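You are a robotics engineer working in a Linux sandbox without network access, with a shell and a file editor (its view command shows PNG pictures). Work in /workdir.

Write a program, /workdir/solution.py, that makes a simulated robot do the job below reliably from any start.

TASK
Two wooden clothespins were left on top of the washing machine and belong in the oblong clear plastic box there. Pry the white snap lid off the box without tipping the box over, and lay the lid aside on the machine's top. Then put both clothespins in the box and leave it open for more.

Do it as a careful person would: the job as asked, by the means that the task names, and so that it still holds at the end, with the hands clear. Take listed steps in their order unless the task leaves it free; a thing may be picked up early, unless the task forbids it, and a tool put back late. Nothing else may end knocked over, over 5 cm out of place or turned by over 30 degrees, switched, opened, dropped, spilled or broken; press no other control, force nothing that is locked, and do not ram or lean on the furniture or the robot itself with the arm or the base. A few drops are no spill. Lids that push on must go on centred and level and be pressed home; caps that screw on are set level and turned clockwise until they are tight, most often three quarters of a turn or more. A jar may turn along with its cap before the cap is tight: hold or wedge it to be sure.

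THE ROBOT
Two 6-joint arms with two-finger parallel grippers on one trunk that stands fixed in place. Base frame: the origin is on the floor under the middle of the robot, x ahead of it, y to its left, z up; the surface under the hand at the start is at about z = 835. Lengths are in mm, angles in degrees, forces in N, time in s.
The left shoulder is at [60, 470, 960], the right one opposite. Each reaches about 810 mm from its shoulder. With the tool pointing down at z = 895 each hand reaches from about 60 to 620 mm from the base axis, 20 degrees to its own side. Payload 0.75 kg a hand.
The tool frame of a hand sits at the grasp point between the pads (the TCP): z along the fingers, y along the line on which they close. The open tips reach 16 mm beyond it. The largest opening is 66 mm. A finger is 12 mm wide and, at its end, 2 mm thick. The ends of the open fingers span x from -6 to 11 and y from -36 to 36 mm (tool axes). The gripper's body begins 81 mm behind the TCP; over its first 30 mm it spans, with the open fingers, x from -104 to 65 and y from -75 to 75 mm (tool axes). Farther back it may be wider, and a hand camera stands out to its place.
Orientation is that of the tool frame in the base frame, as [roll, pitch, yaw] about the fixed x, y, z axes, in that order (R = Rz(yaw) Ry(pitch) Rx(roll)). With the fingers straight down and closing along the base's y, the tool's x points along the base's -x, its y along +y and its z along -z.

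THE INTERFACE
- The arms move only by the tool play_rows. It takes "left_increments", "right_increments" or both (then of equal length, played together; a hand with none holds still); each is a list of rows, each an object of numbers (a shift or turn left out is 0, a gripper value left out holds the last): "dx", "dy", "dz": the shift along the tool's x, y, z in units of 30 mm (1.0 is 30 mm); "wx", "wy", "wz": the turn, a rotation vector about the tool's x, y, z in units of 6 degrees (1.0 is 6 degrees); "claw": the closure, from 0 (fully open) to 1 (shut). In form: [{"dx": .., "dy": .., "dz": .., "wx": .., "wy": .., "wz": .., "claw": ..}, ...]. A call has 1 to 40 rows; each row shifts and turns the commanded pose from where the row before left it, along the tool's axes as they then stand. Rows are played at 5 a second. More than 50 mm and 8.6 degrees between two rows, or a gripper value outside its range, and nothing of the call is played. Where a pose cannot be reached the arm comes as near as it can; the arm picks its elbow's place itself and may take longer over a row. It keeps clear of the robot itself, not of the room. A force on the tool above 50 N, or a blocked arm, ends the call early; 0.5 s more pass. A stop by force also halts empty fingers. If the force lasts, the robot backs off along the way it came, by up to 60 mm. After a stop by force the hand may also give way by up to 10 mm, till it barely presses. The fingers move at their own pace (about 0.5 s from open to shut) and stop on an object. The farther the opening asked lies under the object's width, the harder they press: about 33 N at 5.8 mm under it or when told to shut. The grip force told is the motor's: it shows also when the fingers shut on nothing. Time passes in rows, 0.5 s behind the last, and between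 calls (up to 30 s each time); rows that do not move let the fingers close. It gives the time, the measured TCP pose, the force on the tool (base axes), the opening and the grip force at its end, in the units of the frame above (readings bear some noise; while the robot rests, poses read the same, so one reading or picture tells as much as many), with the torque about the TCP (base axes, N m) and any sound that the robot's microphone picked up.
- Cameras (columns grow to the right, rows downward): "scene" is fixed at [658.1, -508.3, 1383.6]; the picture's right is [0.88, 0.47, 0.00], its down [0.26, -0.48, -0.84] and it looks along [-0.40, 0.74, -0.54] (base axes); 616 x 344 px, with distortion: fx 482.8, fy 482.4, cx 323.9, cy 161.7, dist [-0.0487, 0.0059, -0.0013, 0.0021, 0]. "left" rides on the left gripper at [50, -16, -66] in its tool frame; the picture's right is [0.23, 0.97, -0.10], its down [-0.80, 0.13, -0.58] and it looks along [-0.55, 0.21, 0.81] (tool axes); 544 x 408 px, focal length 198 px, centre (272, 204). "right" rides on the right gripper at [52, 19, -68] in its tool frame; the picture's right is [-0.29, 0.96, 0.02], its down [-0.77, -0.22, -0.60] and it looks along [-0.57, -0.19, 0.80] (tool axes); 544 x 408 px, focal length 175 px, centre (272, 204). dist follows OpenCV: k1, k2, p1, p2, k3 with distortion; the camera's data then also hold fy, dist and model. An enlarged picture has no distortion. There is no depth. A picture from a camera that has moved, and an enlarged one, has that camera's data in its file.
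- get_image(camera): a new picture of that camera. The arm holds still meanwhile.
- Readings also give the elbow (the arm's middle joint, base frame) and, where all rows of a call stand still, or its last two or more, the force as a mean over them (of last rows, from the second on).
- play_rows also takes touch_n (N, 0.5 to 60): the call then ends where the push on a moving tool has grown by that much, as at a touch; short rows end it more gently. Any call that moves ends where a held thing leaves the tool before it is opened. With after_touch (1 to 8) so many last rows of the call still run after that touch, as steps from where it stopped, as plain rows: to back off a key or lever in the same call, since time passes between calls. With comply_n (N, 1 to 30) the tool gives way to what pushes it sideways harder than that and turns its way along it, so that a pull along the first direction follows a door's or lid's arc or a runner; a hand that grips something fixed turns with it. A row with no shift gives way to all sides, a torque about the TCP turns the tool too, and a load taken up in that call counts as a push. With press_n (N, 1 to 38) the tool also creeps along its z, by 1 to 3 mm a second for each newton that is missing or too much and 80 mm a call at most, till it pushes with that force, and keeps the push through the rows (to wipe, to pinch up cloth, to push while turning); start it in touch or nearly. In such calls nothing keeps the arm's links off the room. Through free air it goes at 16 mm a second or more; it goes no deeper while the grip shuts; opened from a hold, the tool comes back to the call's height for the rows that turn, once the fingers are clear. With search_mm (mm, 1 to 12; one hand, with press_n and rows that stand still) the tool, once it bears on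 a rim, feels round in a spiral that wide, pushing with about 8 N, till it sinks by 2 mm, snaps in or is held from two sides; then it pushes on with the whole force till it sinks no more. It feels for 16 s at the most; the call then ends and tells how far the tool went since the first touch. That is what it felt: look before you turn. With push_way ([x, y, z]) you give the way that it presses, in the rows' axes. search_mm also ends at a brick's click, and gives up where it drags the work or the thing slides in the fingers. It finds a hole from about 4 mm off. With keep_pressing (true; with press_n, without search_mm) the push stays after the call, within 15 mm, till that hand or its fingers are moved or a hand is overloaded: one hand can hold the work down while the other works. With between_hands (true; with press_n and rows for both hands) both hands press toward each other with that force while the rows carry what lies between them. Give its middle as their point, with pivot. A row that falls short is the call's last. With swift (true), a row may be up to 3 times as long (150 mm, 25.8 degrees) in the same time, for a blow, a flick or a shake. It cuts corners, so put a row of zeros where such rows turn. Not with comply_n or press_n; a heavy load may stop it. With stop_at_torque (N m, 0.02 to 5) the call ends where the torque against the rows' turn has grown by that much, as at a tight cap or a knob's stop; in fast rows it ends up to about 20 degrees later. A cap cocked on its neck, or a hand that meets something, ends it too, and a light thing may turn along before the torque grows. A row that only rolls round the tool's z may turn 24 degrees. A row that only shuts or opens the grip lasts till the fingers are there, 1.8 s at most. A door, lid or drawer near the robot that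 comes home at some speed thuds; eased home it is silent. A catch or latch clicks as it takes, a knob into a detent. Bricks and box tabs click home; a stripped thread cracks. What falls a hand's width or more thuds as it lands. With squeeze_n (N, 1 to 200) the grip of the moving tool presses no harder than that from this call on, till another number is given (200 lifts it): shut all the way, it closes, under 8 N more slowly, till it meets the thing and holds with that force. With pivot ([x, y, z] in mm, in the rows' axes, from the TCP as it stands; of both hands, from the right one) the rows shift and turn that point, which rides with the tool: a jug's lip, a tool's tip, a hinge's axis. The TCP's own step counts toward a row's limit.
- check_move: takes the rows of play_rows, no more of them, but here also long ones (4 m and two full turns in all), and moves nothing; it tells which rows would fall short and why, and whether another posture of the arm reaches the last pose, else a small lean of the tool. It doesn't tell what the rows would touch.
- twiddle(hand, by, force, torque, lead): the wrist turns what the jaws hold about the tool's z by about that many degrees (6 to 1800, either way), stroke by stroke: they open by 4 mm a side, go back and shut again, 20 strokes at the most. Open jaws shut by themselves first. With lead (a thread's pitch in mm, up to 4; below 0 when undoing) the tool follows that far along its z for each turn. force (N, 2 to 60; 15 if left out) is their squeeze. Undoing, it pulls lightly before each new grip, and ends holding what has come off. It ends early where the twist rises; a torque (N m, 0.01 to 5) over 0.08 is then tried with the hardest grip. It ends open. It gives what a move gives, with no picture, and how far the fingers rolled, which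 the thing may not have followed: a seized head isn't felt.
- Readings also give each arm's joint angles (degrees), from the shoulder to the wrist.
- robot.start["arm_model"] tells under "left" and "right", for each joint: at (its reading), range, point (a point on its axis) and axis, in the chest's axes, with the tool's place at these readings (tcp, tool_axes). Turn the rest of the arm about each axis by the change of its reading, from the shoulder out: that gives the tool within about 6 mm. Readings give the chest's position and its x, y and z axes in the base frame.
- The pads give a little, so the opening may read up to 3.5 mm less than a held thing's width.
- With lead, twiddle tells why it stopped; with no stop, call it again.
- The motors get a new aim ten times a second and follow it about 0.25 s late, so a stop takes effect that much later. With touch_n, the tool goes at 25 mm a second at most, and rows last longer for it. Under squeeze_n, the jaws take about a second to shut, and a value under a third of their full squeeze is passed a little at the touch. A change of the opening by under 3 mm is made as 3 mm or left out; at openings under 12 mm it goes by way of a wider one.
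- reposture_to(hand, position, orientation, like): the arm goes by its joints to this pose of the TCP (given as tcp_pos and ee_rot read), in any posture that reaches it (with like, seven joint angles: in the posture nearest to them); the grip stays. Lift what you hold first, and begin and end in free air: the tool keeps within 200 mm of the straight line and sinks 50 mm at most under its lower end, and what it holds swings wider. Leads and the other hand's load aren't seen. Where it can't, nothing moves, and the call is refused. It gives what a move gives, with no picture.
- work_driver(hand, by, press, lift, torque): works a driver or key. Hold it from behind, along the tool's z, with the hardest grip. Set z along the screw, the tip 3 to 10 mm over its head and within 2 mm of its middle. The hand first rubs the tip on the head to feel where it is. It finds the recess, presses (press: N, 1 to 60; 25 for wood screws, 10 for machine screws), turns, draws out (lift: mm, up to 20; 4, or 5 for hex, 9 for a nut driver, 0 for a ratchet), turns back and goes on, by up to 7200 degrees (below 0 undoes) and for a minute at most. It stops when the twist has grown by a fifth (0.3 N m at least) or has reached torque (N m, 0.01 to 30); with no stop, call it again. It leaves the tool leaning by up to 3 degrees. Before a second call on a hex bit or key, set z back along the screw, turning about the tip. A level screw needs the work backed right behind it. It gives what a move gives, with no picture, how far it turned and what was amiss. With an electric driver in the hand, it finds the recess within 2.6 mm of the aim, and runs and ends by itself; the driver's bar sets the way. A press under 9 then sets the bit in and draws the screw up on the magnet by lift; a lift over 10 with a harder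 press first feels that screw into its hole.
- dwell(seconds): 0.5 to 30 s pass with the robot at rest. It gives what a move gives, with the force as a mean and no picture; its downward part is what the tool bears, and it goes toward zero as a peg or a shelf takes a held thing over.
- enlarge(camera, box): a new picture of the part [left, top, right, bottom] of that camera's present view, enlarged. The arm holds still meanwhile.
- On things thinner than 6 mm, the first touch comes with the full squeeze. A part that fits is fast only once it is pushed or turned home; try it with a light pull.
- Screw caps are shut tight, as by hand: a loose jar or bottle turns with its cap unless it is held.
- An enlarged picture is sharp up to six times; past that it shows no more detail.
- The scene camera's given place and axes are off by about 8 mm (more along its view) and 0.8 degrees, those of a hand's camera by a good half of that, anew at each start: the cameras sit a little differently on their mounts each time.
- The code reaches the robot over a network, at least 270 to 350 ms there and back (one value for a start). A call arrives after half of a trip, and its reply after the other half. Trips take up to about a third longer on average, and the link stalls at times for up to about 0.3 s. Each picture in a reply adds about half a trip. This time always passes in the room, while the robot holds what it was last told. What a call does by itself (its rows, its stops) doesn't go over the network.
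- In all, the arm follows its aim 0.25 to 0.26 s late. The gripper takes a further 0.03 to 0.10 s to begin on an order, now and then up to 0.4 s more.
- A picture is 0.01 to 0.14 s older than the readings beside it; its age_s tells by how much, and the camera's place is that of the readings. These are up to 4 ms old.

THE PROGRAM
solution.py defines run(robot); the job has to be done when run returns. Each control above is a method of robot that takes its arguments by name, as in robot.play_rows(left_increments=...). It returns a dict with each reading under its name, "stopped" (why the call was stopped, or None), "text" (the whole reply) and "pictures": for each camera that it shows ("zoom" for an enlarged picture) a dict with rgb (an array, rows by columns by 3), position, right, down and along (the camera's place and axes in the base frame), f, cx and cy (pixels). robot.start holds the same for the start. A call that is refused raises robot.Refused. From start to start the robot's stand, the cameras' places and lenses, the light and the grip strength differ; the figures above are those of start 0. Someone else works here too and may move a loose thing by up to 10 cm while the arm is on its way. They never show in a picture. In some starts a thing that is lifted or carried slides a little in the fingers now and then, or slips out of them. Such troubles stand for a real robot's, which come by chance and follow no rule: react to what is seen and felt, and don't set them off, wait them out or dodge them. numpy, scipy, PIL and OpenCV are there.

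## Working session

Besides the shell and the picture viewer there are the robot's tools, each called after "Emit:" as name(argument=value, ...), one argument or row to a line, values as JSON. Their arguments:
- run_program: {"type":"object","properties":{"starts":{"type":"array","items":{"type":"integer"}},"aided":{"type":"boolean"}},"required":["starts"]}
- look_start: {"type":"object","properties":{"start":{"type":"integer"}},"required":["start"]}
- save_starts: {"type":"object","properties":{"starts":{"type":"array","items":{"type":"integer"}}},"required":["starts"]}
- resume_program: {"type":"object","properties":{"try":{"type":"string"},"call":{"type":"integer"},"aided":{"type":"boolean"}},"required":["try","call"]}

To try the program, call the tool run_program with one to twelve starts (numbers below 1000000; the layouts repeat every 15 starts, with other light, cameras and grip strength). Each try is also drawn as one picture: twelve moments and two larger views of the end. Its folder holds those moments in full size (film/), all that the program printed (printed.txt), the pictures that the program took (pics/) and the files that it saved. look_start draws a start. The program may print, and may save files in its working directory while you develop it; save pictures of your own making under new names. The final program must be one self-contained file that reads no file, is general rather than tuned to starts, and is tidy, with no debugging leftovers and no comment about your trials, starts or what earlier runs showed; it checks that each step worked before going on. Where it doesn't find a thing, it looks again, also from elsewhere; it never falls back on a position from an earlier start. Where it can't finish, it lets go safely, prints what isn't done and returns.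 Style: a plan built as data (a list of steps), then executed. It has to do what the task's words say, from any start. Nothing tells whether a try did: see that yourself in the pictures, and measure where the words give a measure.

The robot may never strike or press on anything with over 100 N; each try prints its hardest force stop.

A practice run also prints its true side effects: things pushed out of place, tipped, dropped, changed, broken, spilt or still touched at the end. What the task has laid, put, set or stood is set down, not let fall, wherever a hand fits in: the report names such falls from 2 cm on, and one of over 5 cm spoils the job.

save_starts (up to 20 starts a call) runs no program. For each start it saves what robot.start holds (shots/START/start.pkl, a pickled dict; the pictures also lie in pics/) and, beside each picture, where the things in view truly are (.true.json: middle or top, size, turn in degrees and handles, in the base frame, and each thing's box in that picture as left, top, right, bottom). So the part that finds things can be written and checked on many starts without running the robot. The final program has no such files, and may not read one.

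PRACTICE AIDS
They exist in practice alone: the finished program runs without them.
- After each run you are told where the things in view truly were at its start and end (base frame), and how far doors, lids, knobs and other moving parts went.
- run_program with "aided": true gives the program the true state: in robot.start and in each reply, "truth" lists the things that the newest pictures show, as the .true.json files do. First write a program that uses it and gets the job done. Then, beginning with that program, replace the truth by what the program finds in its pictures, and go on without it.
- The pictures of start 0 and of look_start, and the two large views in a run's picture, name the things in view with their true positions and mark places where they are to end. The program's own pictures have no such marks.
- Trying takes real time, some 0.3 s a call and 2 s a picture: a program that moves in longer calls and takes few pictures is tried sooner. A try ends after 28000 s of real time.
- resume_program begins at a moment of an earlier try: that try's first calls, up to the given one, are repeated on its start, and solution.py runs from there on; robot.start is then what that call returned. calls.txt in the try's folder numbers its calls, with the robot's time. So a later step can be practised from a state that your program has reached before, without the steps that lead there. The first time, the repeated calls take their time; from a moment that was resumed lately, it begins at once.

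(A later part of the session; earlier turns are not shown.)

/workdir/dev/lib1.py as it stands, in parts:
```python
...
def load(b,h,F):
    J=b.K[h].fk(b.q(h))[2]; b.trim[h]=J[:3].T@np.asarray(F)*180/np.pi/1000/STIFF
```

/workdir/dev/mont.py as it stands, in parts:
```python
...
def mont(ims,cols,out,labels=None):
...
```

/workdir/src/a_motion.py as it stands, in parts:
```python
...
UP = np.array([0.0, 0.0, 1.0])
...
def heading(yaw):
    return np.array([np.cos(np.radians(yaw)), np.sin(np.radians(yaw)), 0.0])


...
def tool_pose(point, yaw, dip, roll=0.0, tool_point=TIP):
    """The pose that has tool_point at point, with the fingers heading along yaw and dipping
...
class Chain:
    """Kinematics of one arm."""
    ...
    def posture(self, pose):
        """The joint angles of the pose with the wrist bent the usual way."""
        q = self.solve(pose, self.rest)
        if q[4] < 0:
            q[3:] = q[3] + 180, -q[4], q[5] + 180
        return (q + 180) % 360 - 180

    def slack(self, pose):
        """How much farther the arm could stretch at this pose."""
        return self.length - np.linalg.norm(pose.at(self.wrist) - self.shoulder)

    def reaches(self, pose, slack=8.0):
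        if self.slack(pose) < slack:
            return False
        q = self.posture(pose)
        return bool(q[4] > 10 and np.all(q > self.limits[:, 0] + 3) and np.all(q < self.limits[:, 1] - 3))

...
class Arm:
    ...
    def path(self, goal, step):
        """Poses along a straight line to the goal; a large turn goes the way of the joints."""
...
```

```bash
cd /workdir && cat dev/spy.py dev/c1.py dev/e6.py dev/pre.py dev/mont.py; cat dev/vis.py
```

```text
import pickle, time
np.set_printoptions(precision=1,suppress=True,linewidth=200)
class Spy:
    def __init__(s,robot):
        s.r=robot; s.start=robot.start; s.Refused=robot.Refused; s.log=[]; s.truth=None; s.tag=''; s.note('start',{},robot.start)
    def note(s,name,kw,rep):
        if 'truth' in rep: s.truth=rep['truth']
        d={k:v for k,v in rep.items() if k not in('pictures','text')}
        d['pictures']={c:{k:(v if k!='rgb' else cv2.imencode('.png',v)[1]) for k,v in p.items()} for c,p in rep.get('pictures',{}).items()}
        s.log.append((name,{k:v for k,v in kw.items() if 'incr' not in k},s.tag,d))
    def save(s): pickle.dump(s.log,open('log.pkl','wb'))
    def __getattr__(s,name):
        def f(**kw):
            rep=getattr(s.r,name)(**kw); s.note(name,kw,rep); return rep
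        return f
    def thing(s,name,k=0): return [t for t in s.truth if t['name']==name and 'centre' in t][k]
def run(robot):
    r=Spy(robot); rig=Rig(r); L,R=rig.arms
    def frame():
        lid=r.thing('lid'); c=np.array(lid['centre']); c[2]=r.thing('food box')['foot_top_z'][0]
        return c,lid['yaw'],heading(lid['yaw']),lid['size'][0]/2
    try:
        c,yaw,u,hl=frame()
        p=r.start['pictures']['scene']; d=c+UP*40-p['position']; z=d@p['along']
        x=p['cx']+p['f']*(d@p['right'])/z;y=p['cy']+p['f']*(d@p['down'])/z; h=200*p['f']/z
        r.tag='scene'; r.enlarge(camera='scene',box=[max(0,int(x-h)),max(0,int(y-h*.56)),min(616,int(x+h)),min(344,int(y+h*.56))])
        rig.move({a:tool_pose(c+u*a.sign*170+[-70,0,150],0,90) for a in rig.arms})
        r.tag='cal'
        for a in rig.arms: r.enlarge(camera=a.side,box=[150,112,394,295])
        r.tag='top'
        for a in rig.arms: r.get_image(camera=a.side)
        for tag,back,up in(('far',80,70),('near',40,8)):
            c,yaw,u,hl=frame()
            rig.move({R:tool_pose(c-u*(hl-10+back)+UP*(34+up),yaw,38),L:tool_pose(c+u*(hl-9+back)+UP*(34+up),yaw+180,22,90,np.array([0,33,16.]))})
            r.tag=tag
            for a in rig.arms:
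                print(tag,a.side,a.pose.p-a.goal.p,end=' ')
                r.enlarge(camera=a.side,box=[122,30,422,255] if tag=='far' and a is R else [102,50,422,290])
    finally: r.save()
def run(robot):
    b=Bot2(robot); c,u,v,hl,hw,z1,z2=boxframe(b)
    th=np.radians(35); d=-u*np.cos(th)-Z*np.sin(th); RL=frame(d,-Z)
    gap=40
    def RR(t): t=np.radians(t); return frame(u*np.cos(t)-Z*np.sin(t),-v)
    def tip(p,t):
        R=RR(t); up=R[:,1]*np.sign(R[2,1]); return p-R[:,2]*16+up*gap/2,R
    b.go(left=(c+u*150+Z*150,RL),right=(c-u*170+Z*150,RR(17)),claw={'right':1-gap/66})
    g=c+u*hl+Z*30-d*16-v*9-u*22
    b.go(left=(g+u*30,RL)); b.go(left=(g,RL),step=5,free=False); b.show('left')
    b.grip('left',0); b.show('left')
    c=boxframe(b)[0]
    w=c-u*(hl-8)+Z*(z1-22)-v*4
    b.go(right=tip(w-u*40,17)); b.go(right=tip(w-u*10,17),step=8,free=False); b.show('right')
    b.go(right=tip(w,17),step=3,free=False); b.show('right')
    w=w+Z*6
    b.go(right=tip(w,17),step=2,free=False); b.show('right')
    b.call('enlarge',camera='right',box=[130,70,400,270]); b.call('enlarge',camera='left',box=[130,100,400,300])
    for F in(8,16,24):
        load(b,'right',u*F); load(b,'left',-u*F)
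        b.go(right=b.goal['right'],left=b.goal['left'],free=False); b.show('right',F); print(b.last['right_ft_force'],b.last['left_ft_force'])
    b.call('enlarge',camera='right',box=[130,70,400,270])
    for t in(22,27,32,37,42,47):
        b.go(right=tip(w,t),step=5,turn=1.5,free=False); b.show('right',t)
        if t in(27,37,47): b.call('enlarge',camera='right',box=[130,70,400,270])
import sys; sys.path.insert(0,'/workdir/dev')
from mont import mont
for _f in('lib0','kin','vis'): exec(open(f'/workdir/dev/{_f}.py').read())
import cv2,numpy as np,sys
def mont(ims,cols,out,labels=None):
    h=max(i.shape[0] for i in ims);w=max(i.shape[1] for i in ims)
    rows=(len(ims)+cols-1)//cols
    M=np.zeros((rows*h,cols*w,3),np.uint8)
    for k,i in enumerate(ims):
        i=i.copy()
        if labels: cv2.putText(i,str(labels[k]),(5,20),0,0.6,(0,255,255),2)
        M[k//cols*h:k//cols*h+i.shape[0],k%cols*w:k%cols*w+i.shape[1]]=i
    cv2.imwrite(out,M)
if __name__=='__main__':
    out=sys.argv[1];cols=int(sys.argv[2]);fs=sys.argv[3:]
    mont([cv2.imread(f) for f in fs],cols,out,[f.split('/')[-1][:-4] for f in fs])
import json,glob,os
def loadpic(f):
    p={k:(np.array(v) if isinstance(v,list) else v) for k,v in json.load(open(f[:-4]+'.json')).items()}; p['rgb']=cv2.imread(f)[:,:,::-1].copy(); return p
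def proj(p,X):
    d=np.asarray(X,float)-p['position']; z=d@p['along']; x=d@p['right']/z; y=d@p['down']/z
    if 'dist' in p:
        k1,k2,p1,p2,k3=p['dist']; r=x*x+y*y; g=1+k1*r+k2*r*r+k3*r**3
        x,y=x*g+2*p1*x*y+p2*(r+2*x*x),y*g+p1*(r+2*y*y)+2*p2*x*y
    return np.stack([p['cx']+p['f']*x,p['cy']+p.get('fy',p['f'])*y],-1)
def rrect(L,W,r,z,n=8):
    P=[]
    for k,(sx,sy) in enumerate([(1,1),(-1,1),(-1,-1),(1,-1)]):
        for a in np.linspace(k*np.pi/2,(k+1)*np.pi/2,n): P.append([sx*(L/2-r)+r*np.cos(a),sy*(W/2-r)+r*np.sin(a),z])
    return np.array(P)
def poly(im,uv,col,s=1,closed=True):
    cv2.polylines(im,[np.round((uv*s-0.5)*16).astype(np.int32)],closed,col,1,cv2.LINE_AA,4)
```

```bash
cd /workdir && sed -i 's/yaw+180,22,90,/yaw+180,22,-90,/' dev/c1.py && cat src/a_motion.py dev/spy.py dev/c1.py > solution.py && cat > dev/t.py <<'EOF'
import pickle,sys
sys.path.insert(0,'/workdir')
from solution import *
for s in range(15):
    st=pickle.load(open(f'shots/{s}/start.pkl','rb'))
    import json,glob
    T=json.load(open(glob.glob(f'shots/{s}/pics/*scene.true.json')[0])) if glob.glob(f'shots/{s}/pics/*scene.true.json') else None
    if T is None: print(glob.glob(f'shots/{s}/*')+glob.glob(f'shots/{s}/*/*')); break
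    T=T if isinstance(T,list) else T.get('things',T)
    lid=[t for t in T if t['name']=='lid'][0]; c=np.array(lid['centre']); c[2]-=57; yaw=lid['yaw']; u=heading(yaw); hl=lid['size'][0]/2
    L,R=Chain(st,'left'),Chain(st,'right')
    pl=tool_pose(c+u*(hl-9)+UP*34,yaw+180,22,-90,np.array([0,33,16.])); pr=tool_pose(c-u*(hl-10)+UP*34,yaw,38)
    print(s,c,round(yaw),'L',L.posture(pl),round(L.slack(pl)),L.reaches(pl),'R',R.posture(pr),round(R.slack(pr)),R.reaches(pr))
print(L.limits,R.limits)
EOF
python dev/t.py
```

```text
0 [416.  -8. 849.] 96 L [ 33.3  25.1 109.9 101.8  47.2 -41.7] 211 True R [  29.8   29.1   97.2   66.8   51.7 -109.8] 163 True
1 [438. -64. 843.] 93 L [ 37.   34.7  93.2  95.6  45.6 -32.2] 149 True R [  22.9   27.5  101.5   67.3   53.4 -114.5] 179 True
2 [ 434. -131.  858.] 85 L [ 40.6  44.3  71.3  82.1  49.6 -15.6] 81 True R [  15.4   17.3  115.6   70.2   51.7 -118.8] 234 True
3 [ 430. -175.  857.] 84 L [44.  50.9 58.8 77.5 48.5 -7.2] 51 True R [   8.7   14.9  119.6   68.6   54.9 -122.7] 251 True
4 [402. -52. 843.] 85 L [ 36.   33.9  94.9  90.4  52.7 -32.7] 154 True R [  29.2   19.6  115.6   79.5   41.5 -118.4] 235 True
5 [466. -48. 843.] 91 L [ 32.9  38.   86.7  89.   50.4 -27.7] 127 True R [  24.    31.1   94.8   66.3   52.3 -109.8] 154 True
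6 [438. -86. 841.] 92 L [ 39.   37.8  87.8  93.9  44.6 -28.9] 130 True R [  20.7   26.1  104.6   67.9   53.7 -116.9] 190 True
7 [421. -63. 852.] 90 L [ 36.9  32.9  94.5  93.1  48.  -31.2] 153 True R [  24.3   22.4  108.4   70.4   49.6 -115.1] 205 True
8 [406.  41. 853.] 97 L [ 28.7  19.9 118.1 101.4  50.2 -45.1] 245 True R [  36.    32.4   90.2   65.5   49.2 -103.2] 138 True
9 [439. -59. 859.] 91 L [ 35.4  33.4  91.9  90.9  48.3 -28.3] 144 True R [  23.6   24.8  102.5   67.1   52.1 -111.4] 182 True
10 [ 454. -101.  845.] 85 L [ 36.9  45.2  72.3  82.3  52.7 -18.6] 84 True R [  19.    23.   109.1   71.4   49.4 -116.8] 208 True
11 [451. -56. 854.] 96 L [ 36.3  32.7  94.4  96.4  43.7 -31.3] 153 True R [  22.7   30.3   93.8   63.    57.8 -110.4] 151 True
12 [480. -64. 851.] 93 L [ 34.1  39.2  82.7  88.2  47.8 -23.8] 114 True R [  20.9   32.5   90.5   62.8   57.4 -108.7] 139 True
13 [461. -64. 846.] 96 L [ 36.4  35.6  90.8  95.7  43.5 -30.2] 140 True R [  21.3   32.1   92.3   62.8   58.7 -111.4] 145 True
14 [477. -41. 850.] 94 L [ 32.2  36.2  88.7  90.4  48.5 -27.8] 133 True R [  23.5   34.2   87.6   62.5   56.8 -106.7] 130 True
[[-175.  175.]
 [-104.   70.]
 [   2.  178.]
 [-175.  175.]
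 [-105.  126.]
 [-175.  175.]] [[-175.  175.]
 [-104.   70.]
 [   2.  178.]
 [-175.  175.]
 [-105.  126.]
 [-175.  175.]]
```

Emit:
run_program(
  starts=[0,1,2,3,4,5],
  aided=true,
)

```text
start 0: the program ran to its end; ended at 17 s after 12 calls; force stops 0; side effects: none; picture: runs/013_start0/film.png
truly, at the start (base frame, mm): food box middle [416.0, -8.0, 877.0], turned 96.0 degrees; wooden clothespin middle [438.0, 168.0, 854.0], turned 96.0 degrees; wooden clothespin middle [534.0, 173.0, 854.0], turned -161.0 degrees; lid middle [416.0, -8.0, 906.0], turned 96.0 degrees; washing machine program dial middle [290.0, 4.0, 773.0], turned to -0.0 degrees (shut 0.0, open 315.0); washing machine power button middle [314.0, -149.0, 757.0], slid to -0.0 (shut 0.0, open 2.0); washing machine soap drawer middle [362.0, 193.0, 766.0], slid to 0.0 (shut 0.0, open 200.0); washing machine start button middle [325.0, -254.0, 757.0], slid to -0.0 (shut 0.0, open 2.0)
truly, at the end (base frame, mm): food box middle [416.0, -8.0, 877.0], turned 96.0 degrees; wooden clothespin middle [438.0, 168.0, 854.0], turned 96.0 degrees; food box top [416.0, -8.0, 851.0], turned 96.0 degrees; wooden clothespin middle [534.0, 173.0, 854.0], turned -161.0 degrees; lid middle [416.0, -8.0, 906.0], turned 96.0 degrees; washing machine soap drawer middle [362.0, 193.0, 766.0], slid to 0.0 (shut 0.0, open 200.0); washing machine program dial middle [290.0, 4.0, 773.0], turned to -0.0 degrees (shut 0.0, open 315.0); cider vinegar bottle middle [757.0, 172.0, 954.0], turned -44.0 degrees; apple cider bottle middle [803.0, -150.0, 954.0], turned 97.0 degrees; pillar candle middle [778.0, 60.0, 882.0], turned 44.0 degrees
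truly, parts that move: washing machine program dial turns from 0 (shut) to 315 (open) degrees: -0 at the start, -0 to -0 on the way, -0 at the end; washing machine power button slides from 0 (shut) to 2 (open) mm: -0 at the start, -0 to -0 on the way, -0 at the end; washing machine soap drawer slides from 0 (shut) to 200 (open) mm: 0 at the start, 0 to 0 on the way, 0 at the end; washing machine start button slides from 0 (shut) to 2 (open) mm: -0 at the start, -0 to -0 on the way, -0 at the end
far left [ 0.9 -0.8  3.1] far right [-0.6 -0.4 -1.4] near left [-2.1 -0.5 -0.4] near right [-0.6  0.3  0.4]

start 1: the program ran to its end; ended at 16 s after 12 calls; force stops 0; side effects: none; picture: runs/013_start1/film.png
truly, at the start (base frame, mm): food box middle [438.0, -64.0, 872.0], turned 93.0 degrees; wooden clothespin middle [470.0, 110.0, 850.0], turned 93.0 degrees; wooden clothespin middle [559.0, 108.0, 850.0], turned -176.0 degrees; lid middle [438.0, -64.0, 900.0], turned 93.0 degrees; washing machine soap drawer middle [395.0, 140.0, 762.0], slid to 0.0 (shut 0.0, open 200.0); washing machine power button middle [329.0, -199.0, 753.0], slid to -0.0 (shut 0.0, open 2.0); washing machine program dial middle [313.0, -45.0, 769.0], turned to -0.0 degrees (shut 0.0, open 315.0); washing machine start button middle [334.0, -304.0, 753.0], slid to -0.0 (shut 0.0, open 2.0); apple cider bottle middle [726.0, 170.0, 950.0], turned -51.0 degrees
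truly, at the end (base frame, mm): food box middle [438.0, -64.0, 872.0], turned 93.0 degrees; wooden clothespin middle [470.0, 110.0, 850.0], turned 93.0 degrees; food box top [438.0, -64.0, 847.0], turned 93.0 degrees; wooden clothespin middle [559.0, 108.0, 850.0], turned -176.0 degrees; lid middle [438.0, -64.0, 900.0], turned 93.0 degrees; washing machine soap drawer middle [395.0, 140.0, 762.0], slid to 0.0 (shut 0.0, open 200.0); washing machine power button middle [329.0, -199.0, 753.0], slid to -0.0 (shut 0.0, open 2.0); washing machine program dial middle [313.0, -45.0, 769.0], turned to -0.0 degrees (shut 0.0, open 315.0); washing machine start button middle [334.0, -304.0, 753.0], slid to -0.0 (shut 0.0, open 2.0); apple cider bottle middle [726.0, 170.0, 950.0], turned -51.0 degrees; pillar candle middle [784.0, -101.0, 880.0], turned 145.0 degrees
truly, parts that move: washing machine soap drawer slides from 0 (shut) to 200 (open) mm: 0 at the start, 0 to 0 on the way, 0 at the end; washing machine power button slides from 0 (shut) to 2 (open) mm: -0 at the start, -0 to -0 on the way, -0 at the end; washing machine program dial turns from 0 (shut) to 315 (open) degrees: -0 at the start, -0 to -0 on the way, -0 at the end; washing machine start button slides from 0 (shut) to 2 (open) mm: -0 at the start, -0 to -0 on the way, -0 at the end
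far left [ 0.4 -0.5  1.8] far right [-1.   0.4 -1.6] near left [ 1.6  0.3 -0.4] near right [-1.5 -0.5  0.6]

start 2: the program ran to its end; ended at 16 s after 12 calls; force stops 0; side effects: none; picture: runs/013_start2/film.png
truly, at the start (base frame, mm): food box middle [434.0, -131.0, 887.0], turned 85.0 degrees; wooden clothespin middle [488.0, 38.0, 864.0], turned 85.0 degrees; wooden clothespin middle [573.0, 15.0, 864.0], turned -179.0 degrees; lid middle [434.0, -131.0, 915.0], turned 85.0 degrees; washing machine program dial middle [312.0, -96.0, 784.0], turned to -0.0 degrees (shut 0.0, open 315.0); washing machine power button middle [308.0, -251.0, 768.0], slid to -0.0 (shut 0.0, open 2.0); washing machine soap drawer middle [418.0, 77.0, 777.0], slid to 0.0 (shut 0.0, open 200.0); washing machine start button middle [300.0, -356.0, 768.0], slid to -0.0 (shut 0.0, open 2.0); tumble dryer start button middle [330.0, 274.0, 768.0], slid to -0.0 (shut 0.0, open 2.0)
truly, at the end (base frame, mm): food box middle [434.0, -131.0, 887.0], turned 85.0 degrees; wooden clothespin middle [488.0, 38.0, 864.0], turned 85.0 degrees; food box top [434.0, -131.0, 861.0], turned 85.0 degrees; wooden clothespin middle [573.0, 15.0, 864.0], turned -179.0 degrees; lid middle [434.0, -131.0, 915.0], turned 85.0 degrees; washing machine soap drawer middle [418.0, 77.0, 777.0], slid to 0.0 (shut 0.0, open 200.0); washing machine program dial middle [312.0, -96.0, 784.0], turned to -0.0 degrees (shut 0.0, open 315.0); pillar candle middle [767.0, -189.0, 892.0], turned 42.0 degrees; empty canning jar middle [803.0, -19.0, 918.0], turned 27.0 degrees
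truly, parts that move: washing machine program dial turns from 0 (shut) to 315 (open) degrees: -0 at the start, -0 to -0 on the way, -0 at the end; washing machine power button slides from 0 (shut) to 2 (open) mm: -0 at the start, -0 to -0 on the way, -0 at the end; washing machine soap drawer slides from 0 (shut) to 200 (open) mm: 0 at the start, 0 to 0 on the way, 0 at the end; washing machine start button slides from 0 (shut) to 2 (open) mm: -0 at the start, -0 to -0 on the way, -0 at the end; tumble dryer start button slides from 0 (shut) to 2 (open) mm: -0 at the start, -0 to -0 on the way, -0 at the end
far left [-0.  -0.2 -0.8] far right [-1.4 -0.4 -2. ] near left [ 0.3 -0.8  1.5] near right [-0.2  1.5  0.8]

start 3: the program ran to its end; ended at 16 s after 12 calls; force stops 0; side effects: none; picture: runs/013_start3/film.png
truly, at the start (base frame, mm): food box middle [430.0, -175.0, 885.0], turned 84.0 degrees; wooden clothespin middle [487.0, -8.0, 862.0], turned 84.0 degrees; wooden clothespin middle [584.0, -25.0, 862.0], turned 179.0 degrees; lid middle [430.0, -175.0, 914.0], turned 84.0 degrees; washing machine power button middle [301.0, -293.0, 766.0], slid to -0.0 (shut 0.0, open 2.0); washing machine soap drawer middle [418.0, 32.0, 775.0], slid to 0.0 (shut 0.0, open 200.0); washing machine program dial middle [308.0, -138.0, 782.0], turned to -0.0 degrees (shut 0.0, open 315.0); white vinegar bottle middle [748.0, -391.0, 962.0], turned -142.0 degrees
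truly, at the end (base frame, mm): food box middle [430.0, -175.0, 885.0], turned 84.0 degrees; wooden clothespin middle [487.0, -8.0, 862.0], turned 84.0 degrees; food box top [430.0, -175.0, 859.0], turned 84.0 degrees; wooden clothespin middle [584.0, -25.0, 862.0], turned 179.0 degrees; lid middle [430.0, -175.0, 914.0], turned 84.0 degrees; washing machine soap drawer middle [418.0, 32.0, 775.0], slid to 0.0 (shut 0.0, open 200.0); washing machine program dial middle [308.0, -138.0, 782.0], turned to -0.0 degrees (shut 0.0, open 315.0); white vinegar bottle middle [748.0, -391.0, 962.0], turned -142.0 degrees; pillar candle middle [790.0, -260.0, 890.0], turned 76.0 degrees
truly, parts that move: washing machine power button slides from 0 (shut) to 2 (open) mm: -0 at the start, -0 to -0 on the way, -0 at the end; washing machine soap drawer slides from 0 (shut) to 200 (open) mm: 0 at the start, 0 to 0 on the way, 0 at the end; washing machine program dial turns from 0 (shut) to 315 (open) degrees: -0 at the start, -0 to -0 on the way, -0 at the end; washing machine start button slides from 0 (shut) to 2 (open) mm: -0 at the start, -0 to -0 on the way, -0 at the end; tumble dryer start button slides from 0 (shut) to 2 (open) mm: -0 at the start, -0 to -0 on the way, -0 at the end
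far left [-0.1  0.5 -1. ] far right [-0.4 -0.   0.6] near left [-2.5  1.   3.4] near right [ 1.  -1.4  2.3]

start 4: the program ran to its end; ended at 18 s after 12 calls; force stops 0; side effects: none; picture: runs/013_start4/film.png
truly, at the start (base frame, mm): food box middle [402.0, -52.0, 873.0], turned 85.0 degrees; wooden clothespin middle [458.0, 116.0, 851.0], turned 85.0 degrees; wooden clothespin middle [538.0, 118.0, 851.0], turned 178.0 degrees; lid middle [402.0, -52.0, 900.0], turned 85.0 degrees; washing machine program dial middle [281.0, -15.0, 771.0], turned to -0.0 degrees (shut 0.0, open 315.0); washing machine power button middle [274.0, -170.0, 755.0], slid to -0.0 (shut 0.0, open 2.0); washing machine start button middle [264.0, -275.0, 755.0], slid to -0.0 (shut 0.0, open 2.0); washing machine soap drawer middle [389.0, 156.0, 764.0], slid to 0.0 (shut 0.0, open 200.0)
truly, at the end (base frame, mm): food box middle [402.0, -52.0, 873.0], turned 85.0 degrees; wooden clothespin middle [458.0, 116.0, 851.0], turned 85.0 degrees; food box top [402.0, -52.0, 848.0], turned 85.0 degrees; wooden clothespin middle [538.0, 118.0, 851.0], turned 178.0 degrees; lid middle [402.0, -52.0, 900.0], turned 85.0 degrees; washing machine soap drawer middle [389.0, 156.0, 764.0], slid to 0.0 (shut 0.0, open 200.0); washing machine program dial middle [281.0, -15.0, 771.0], turned to -0.0 degrees (shut 0.0, open 315.0); pillar candle middle [731.0, -64.0, 882.0], turned 59.0 degrees; green goblet middle [763.0, 54.0, 919.0], turned 176.0 degrees; peaches jar middle [758.0, -282.0, 927.0], turned 143.0 degrees
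truly, parts that move: washing machine program dial turns from 0 (shut) to 315 (open) degrees: -0 at the start, -0 to -0 on the way, -0 at the end; washing machine power button slides from 0 (shut) to 2 (open) mm: -0 at the start, -0 to -0 on the way, -0 at the end; washing machine start button slides from 0 (shut) to 2 (open) mm: -0 at the start, -0 to -0 on the way, -0 at the end; washing machine soap drawer slides from 0 (shut) to 200 (open) mm: 0 at the start, 0 to 0 on the way, 0 at the end
far left [0.2 0.  1.3] far right [-0.4  0.5  2.9] near left [ 0.1 -1.9  2.1] near right [0.1 0.4 0.4]

start 5: the program ran to its end; ended at 17 s after 12 calls; force stops 0; side effects: none; picture: runs/013_start5/film.png
truly, at the start (base frame, mm): food box middle [466.0, -48.0, 873.0], turned 91.0 degrees; wooden clothespin middle [502.0, 125.0, 851.0], turned 91.0 degrees; wooden clothespin middle [598.0, 135.0, 851.0], turned -159.0 degrees; lid middle [466.0, -48.0, 900.0], turned 91.0 degrees; washing machine program dial middle [341.0, -25.0, 771.0], turned to -0.0 degrees (shut 0.0, open 315.0); washing machine power button middle [352.0, -180.0, 755.0], slid to -0.0 (shut 0.0, open 2.0); washing machine soap drawer middle [429.0, 157.0, 764.0], slid to 0.0 (shut 0.0, open 200.0); washing machine start button middle [354.0, -285.0, 755.0], slid to -0.0 (shut 0.0, open 2.0)
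truly, at the end (base frame, mm): food box middle [466.0, -48.0, 873.0], turned 91.0 degrees; wooden clothespin middle [502.0, 125.0, 851.0], turned 91.0 degrees; wooden clothespin middle [598.0, 135.0, 851.0], turned -159.0 degrees; lid middle [466.0, -48.0, 900.0], turned 91.0 degrees; washing machine soap drawer middle [429.0, 157.0, 764.0], slid to 0.0 (shut 0.0, open 200.0); washing machine program dial middle [341.0, -25.0, 771.0], turned to -0.0 degrees (shut 0.0, open 315.0); pillar candle middle [772.0, 14.0, 883.0], turned 145.0 degrees; pumpkin can middle [783.0, 110.0, 903.0], turned 158.0 degrees; empty canning jar middle [784.0, -84.0, 906.0], turned -71.0 degrees
truly, parts that move: washing machine program dial turns from 0 (shut) to 315 (open) degrees: -0 at the start, -0 to -0 on the way, -0 at the end; washing machine power button slides from 0 (shut) to 2 (open) mm: -0 at the start, -0 to -0 on the way, -0 at the end; washing machine soap drawer slides from 0 (shut) to 200 (open) mm: 0 at the start, 0 to 0 on the way, 0 at the end; washing machine start button slides from 0 (shut) to 2 (open) mm: -0 at the start, -0 to -0 on the way, -0 at the end
far left [ 0.3  0.2 -0.6] far right [-0.4  1.  -1.9] near left [-1.4  0.3  0. ] near right [-1.2  0.9  0.4]
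```

```bash
cd /workdir && cat > dev/logs.py <<'EOF'
import pickle,glob,cv2,numpy as np,sys
sys.path.insert(0,'/workdir/dev'); sys.path.insert(0,'/workdir')
from mont import mont
np.set_printoptions(precision=1,suppress=True,linewidth=200)
def load(run):
    """list of dict(tag,cam,pic,read,truth,name,kw)"""
    L=pickle.load(open(run+'/log.pkl','rb')); out=[]; read=None; truth=None
    for name,kw,tag,d in L:
        if 'left_tcp_pos' in d: read=d
        if 'truth' in d: truth=d['truth']
        for c,p in d['pictures'].items():
            p=dict(p); p['rgb']=cv2.imdecode(p['rgb'],1)
            out.append(dict(tag=tag,cam=kw.get('camera',c),pic=p,read=read,truth=truth,name=name,kw=kw,start=L[0][3]))
    return out
EOF
python - <<'EOF'
import sys; sys.path.insert(0,'/workdir/dev')
from logs import *
D=[load(f'runs/013_start{s}') for s in range(6)]
mont([e['pic']['rgb'][:,:,::-1] for d in D[:3] for e in d if e['tag'] in('far','near')],4,'dev/m1.png')
mont([e['pic']['rgb'][:,:,::-1] for d in D[3:] for e in d if e['tag'] in('cal','top')],4,'dev/m2.png')
EOF
```

```text
(no output)
```

View /workdir/dev/m1.png

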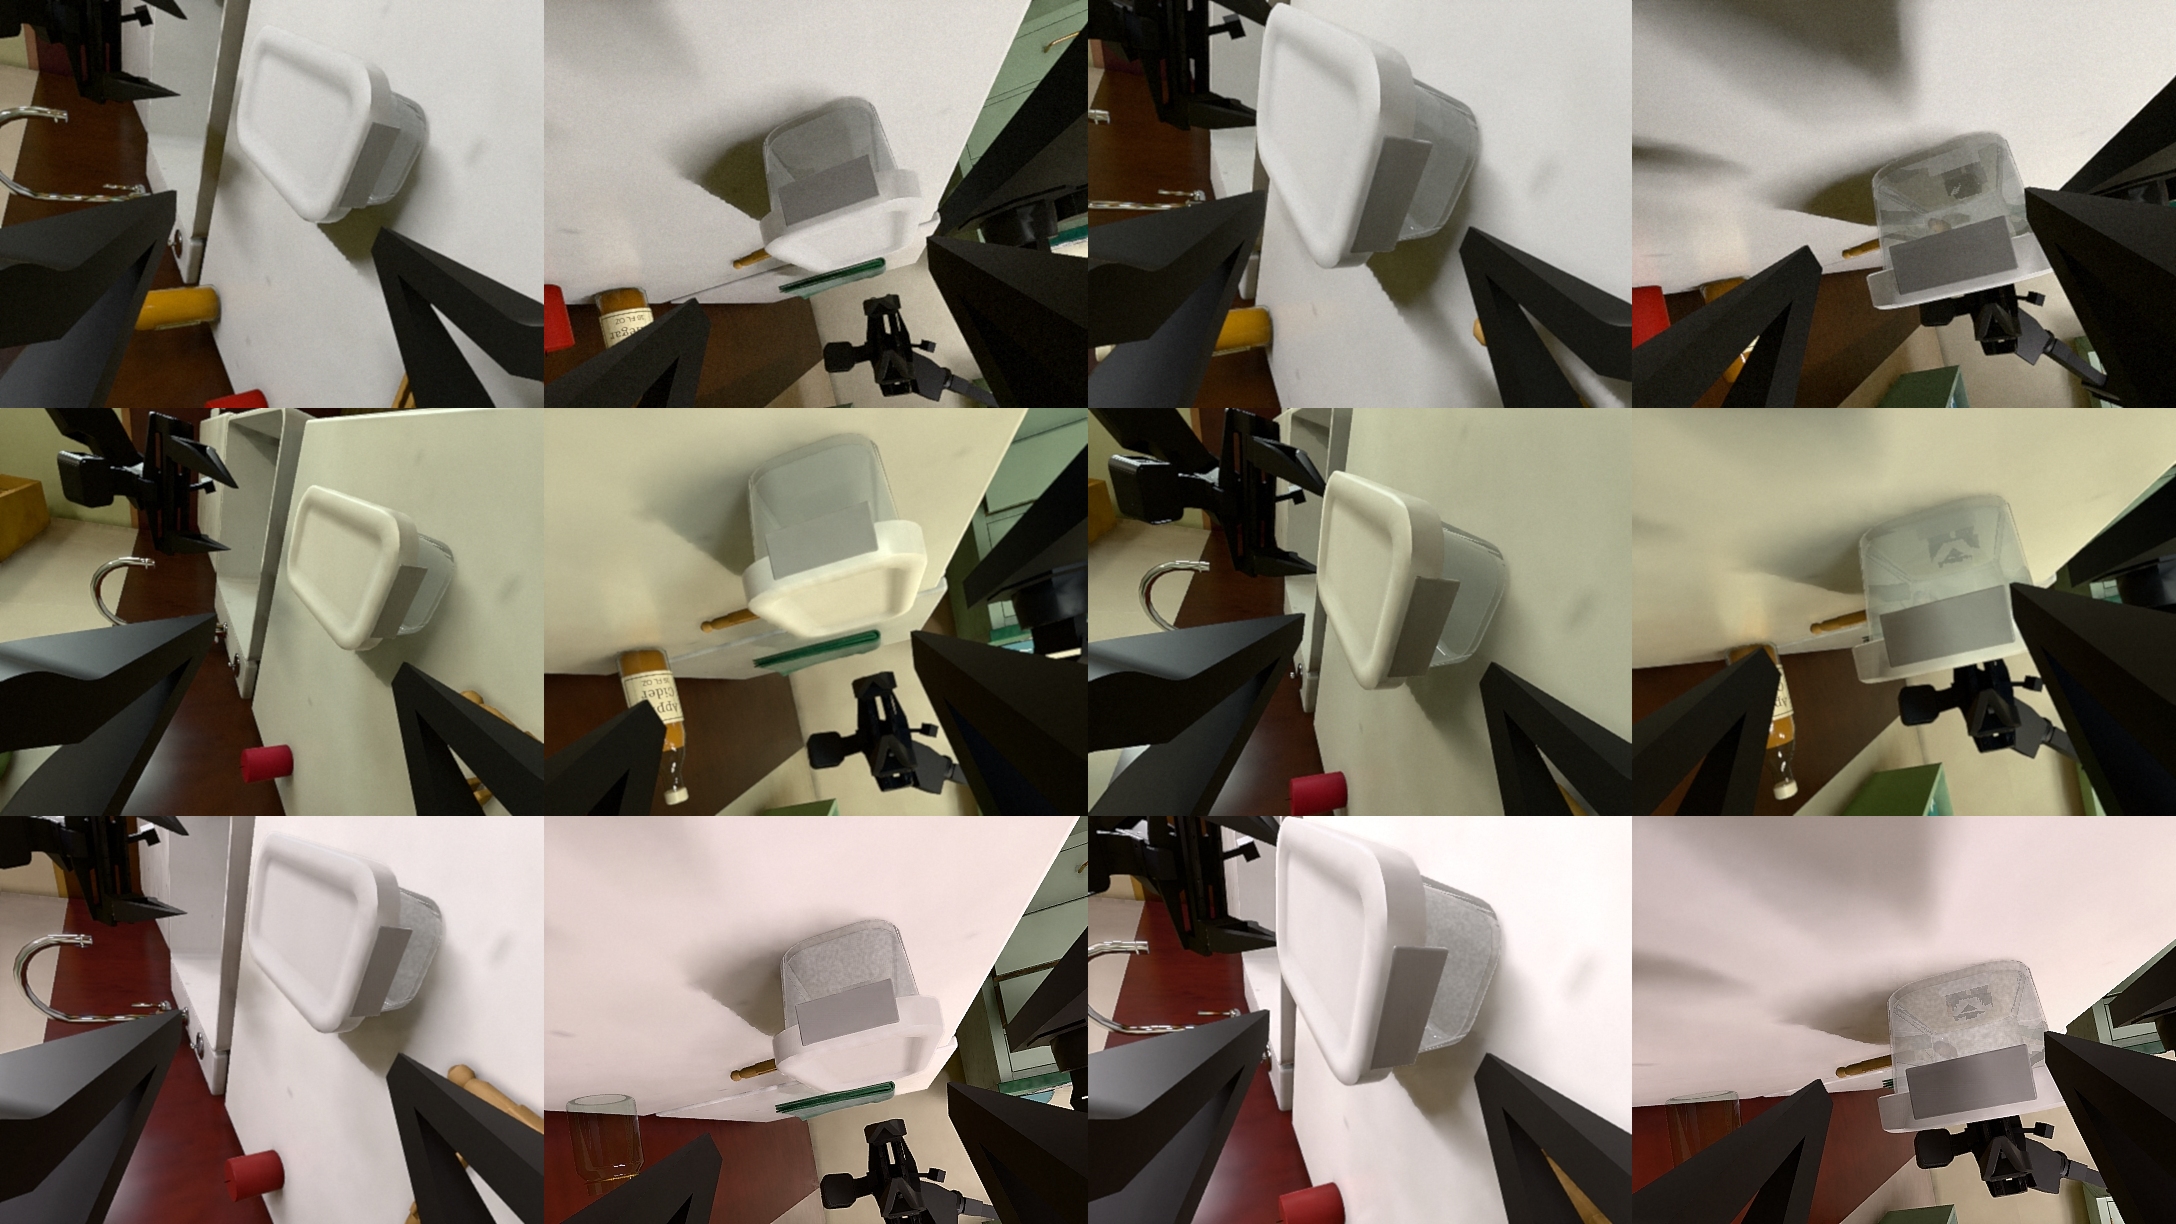

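View /workdir/dev/m2.png

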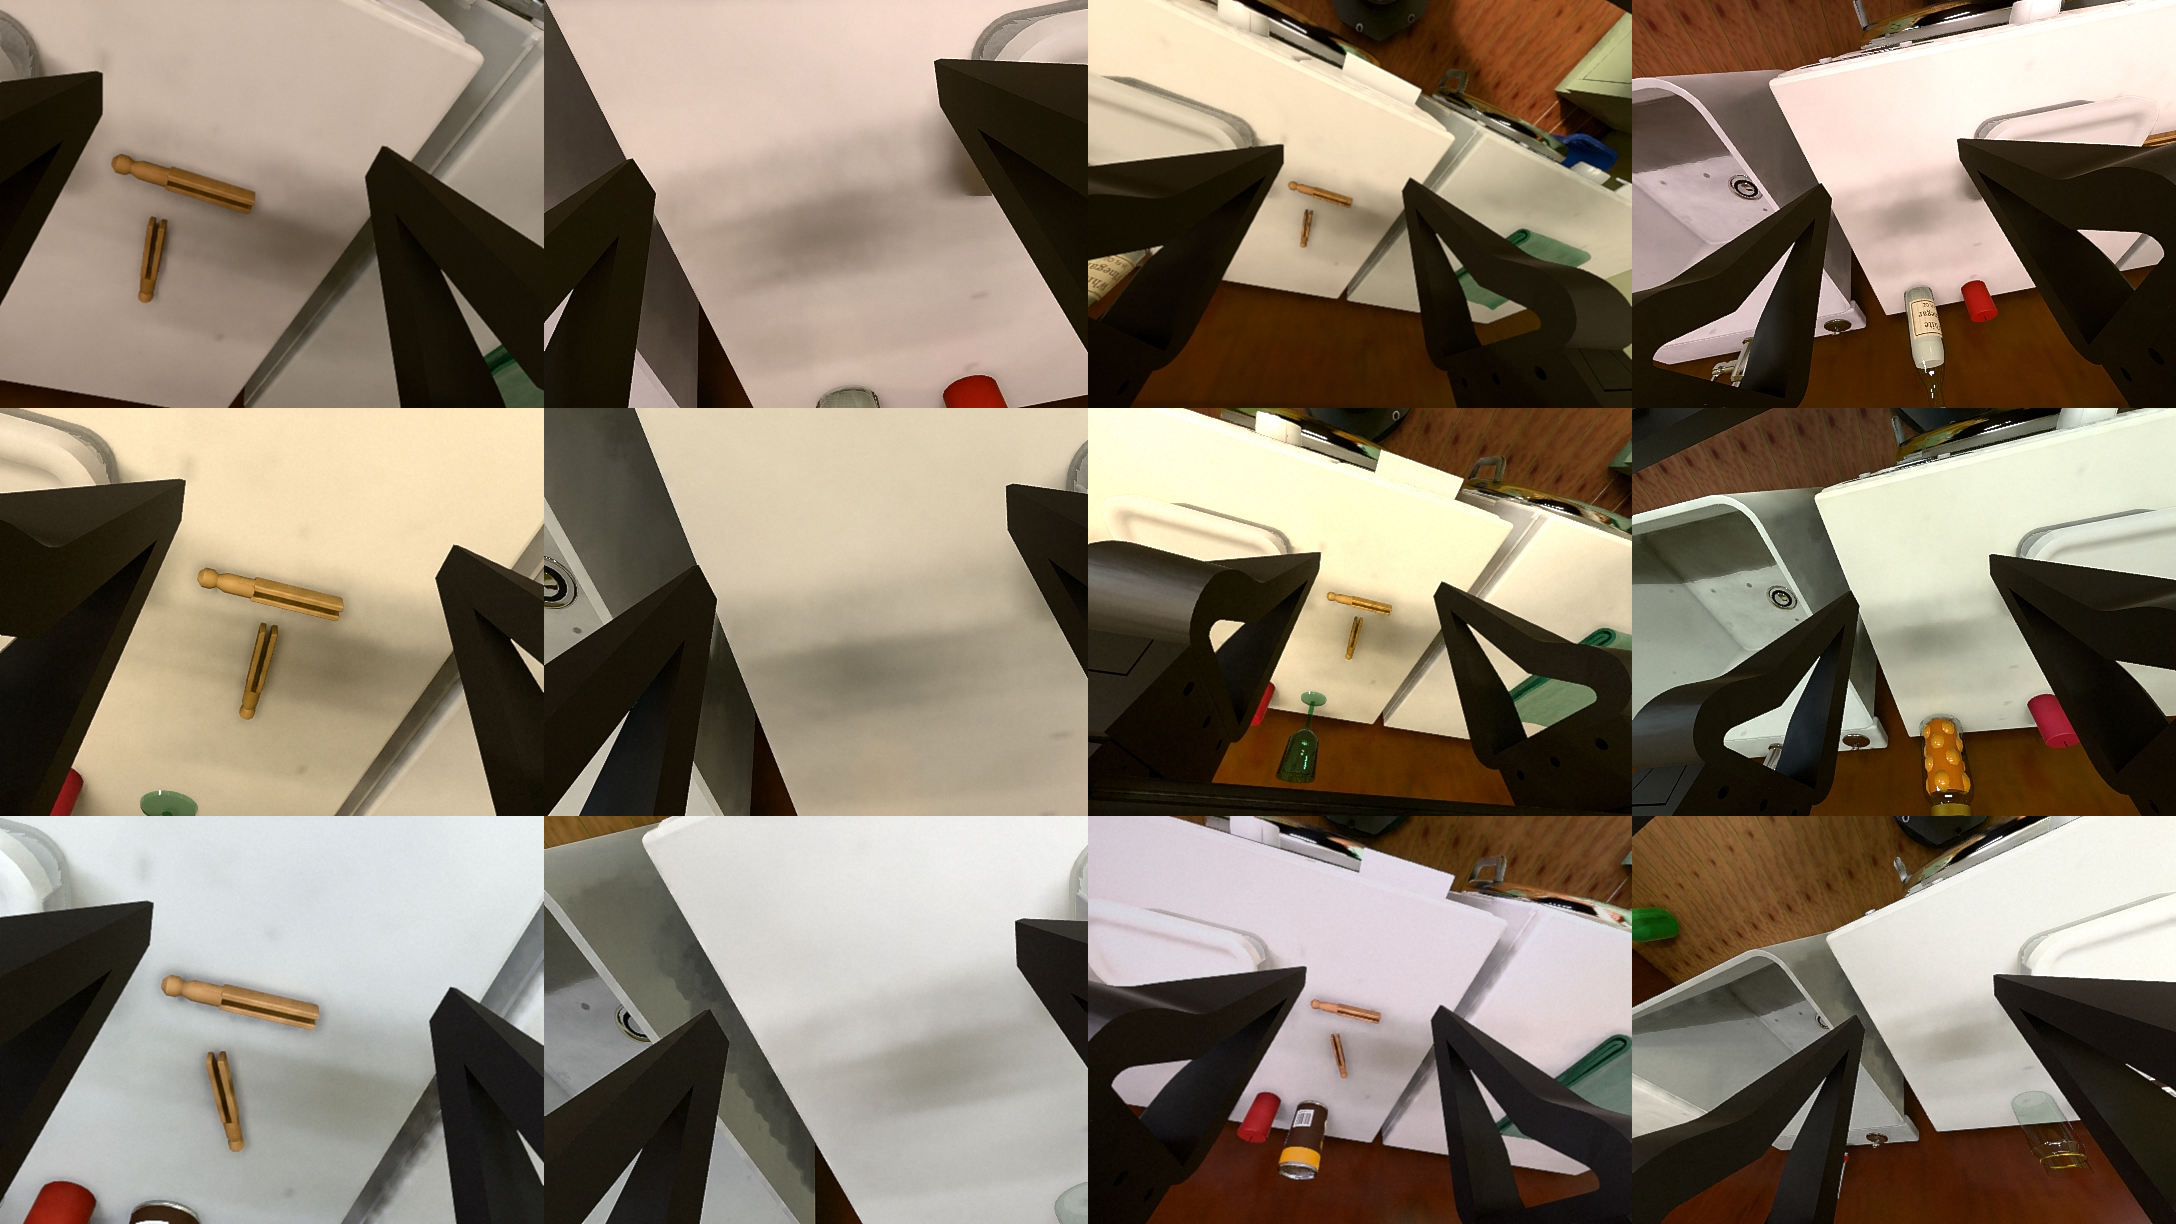

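```bash
cd /workdir && python - <<'EOF'
import sys; sys.path.insert(0,'/workdir/dev')
from logs import *
D=[load(f'runs/013_start{s}') for s in range(6)]
mont([e['pic']['rgb'][:,:,::-1] for d in D for e in d if e['tag'] in('scene',)]+[e['pic']['rgb'][:,:,::-1] for d in D[:3] for e in d if e['name']=='start' and e['cam']!='scene'],3,'dev/m1.png')
print({k:v for k,v in D[0][3]['pic'].items() if k!='rgb'})
print({k:v for k,v in D[0][4]['pic'].items() if k!='rgb'})
print({k:v for k,v in D[0][0]['pic'].items() if k!='rgb'})
for t in D[0][-1]['truth'][:6]: print(t)
EOF
```

```text
{'position': array([ 658.1, -508.3, 1383.6]), 'right': array([0.9, 0.5, 0. ]), 'down': array([ 0.3, -0.5, -0.8]), 'along': array([-0.4,  0.7, -0.5]), 'f': 1125.3, 'cx': 275.3, 'cy': -5.4, 'age_s': 0.087}
{'position': array([ 277.1,  146.9, 1079.6]), 'right': array([-0.2,  1. ,  0.1]), 'down': array([0.8, 0.1, 0.6]), 'along': array([ 0.6,  0.2, -0.8]), 'f': 441.0, 'cx': 272.0, 'cy': 205.1, 'age_s': 0.039}
{'position': array([ 658.1, -508.3, 1383.6]), 'right': array([0.9, 0.5, 0. ]), 'down': array([ 0.3, -0.5, -0.8]), 'along': array([-0.4,  0.7, -0.5]), 'f': 482.8, 'cx': 323.9, 'cy': 161.7, 'fy': 482.4, 'dist': array([-0.,  0., -0.,  0.,  0.]), 'model': 'radial', 'age_s': 0.076}
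{'name': 'food box', 'centre': [416.0, -8.0, 877.0], 'size': [163.0, 90.0, 61.0], 'yaw': 96.0, 'tilt': 0, 'foot_top_z': [847.0, 907.0]}
{'name': 'wooden clothespin', 'centre': [438.0, 168.0, 854.0], 'size': [105.0, 14.0, 14.0], 'yaw': 96.0, 'tilt': 0, 'foot_top_z': [847.0, 861.0]}
{'name': 'wooden clothespin', 'centre': [534.0, 173.0, 854.0], 'size': [105.0, 14.0, 14.0], 'yaw': -161.0, 'tilt': 0, 'foot_top_z': [847.0, 861.0]}
{'name': 'lid', 'centre': [416.0, -8.0, 906.0], 'size': [170.0, 98.0, 17.0], 'yaw': 96.0, 'tilt': 0, 'foot_top_z': [898.0, 915.0]}
{'name': 'washing machine soap drawer', 'centre': [362.0, 193.0, 766.0], 'handles': [[257.0, 187.0, 748.0]], 'moves': 'slides', 'axis': [-0.99, -0.1, 0.0], 'now': 0.0, 'shut_open': [0.0, 200.0]}
{'name': 'washing machine power button', 'centre': [314.0, -149.0, 757.0], 'handles': [[313.0, -149.0, 757.0]], 'moves': 'slides', 'axis': [0.99, 0.1, 0.0], 'now': -0.0, 'shut_open': [0.0, 2.0]}
```

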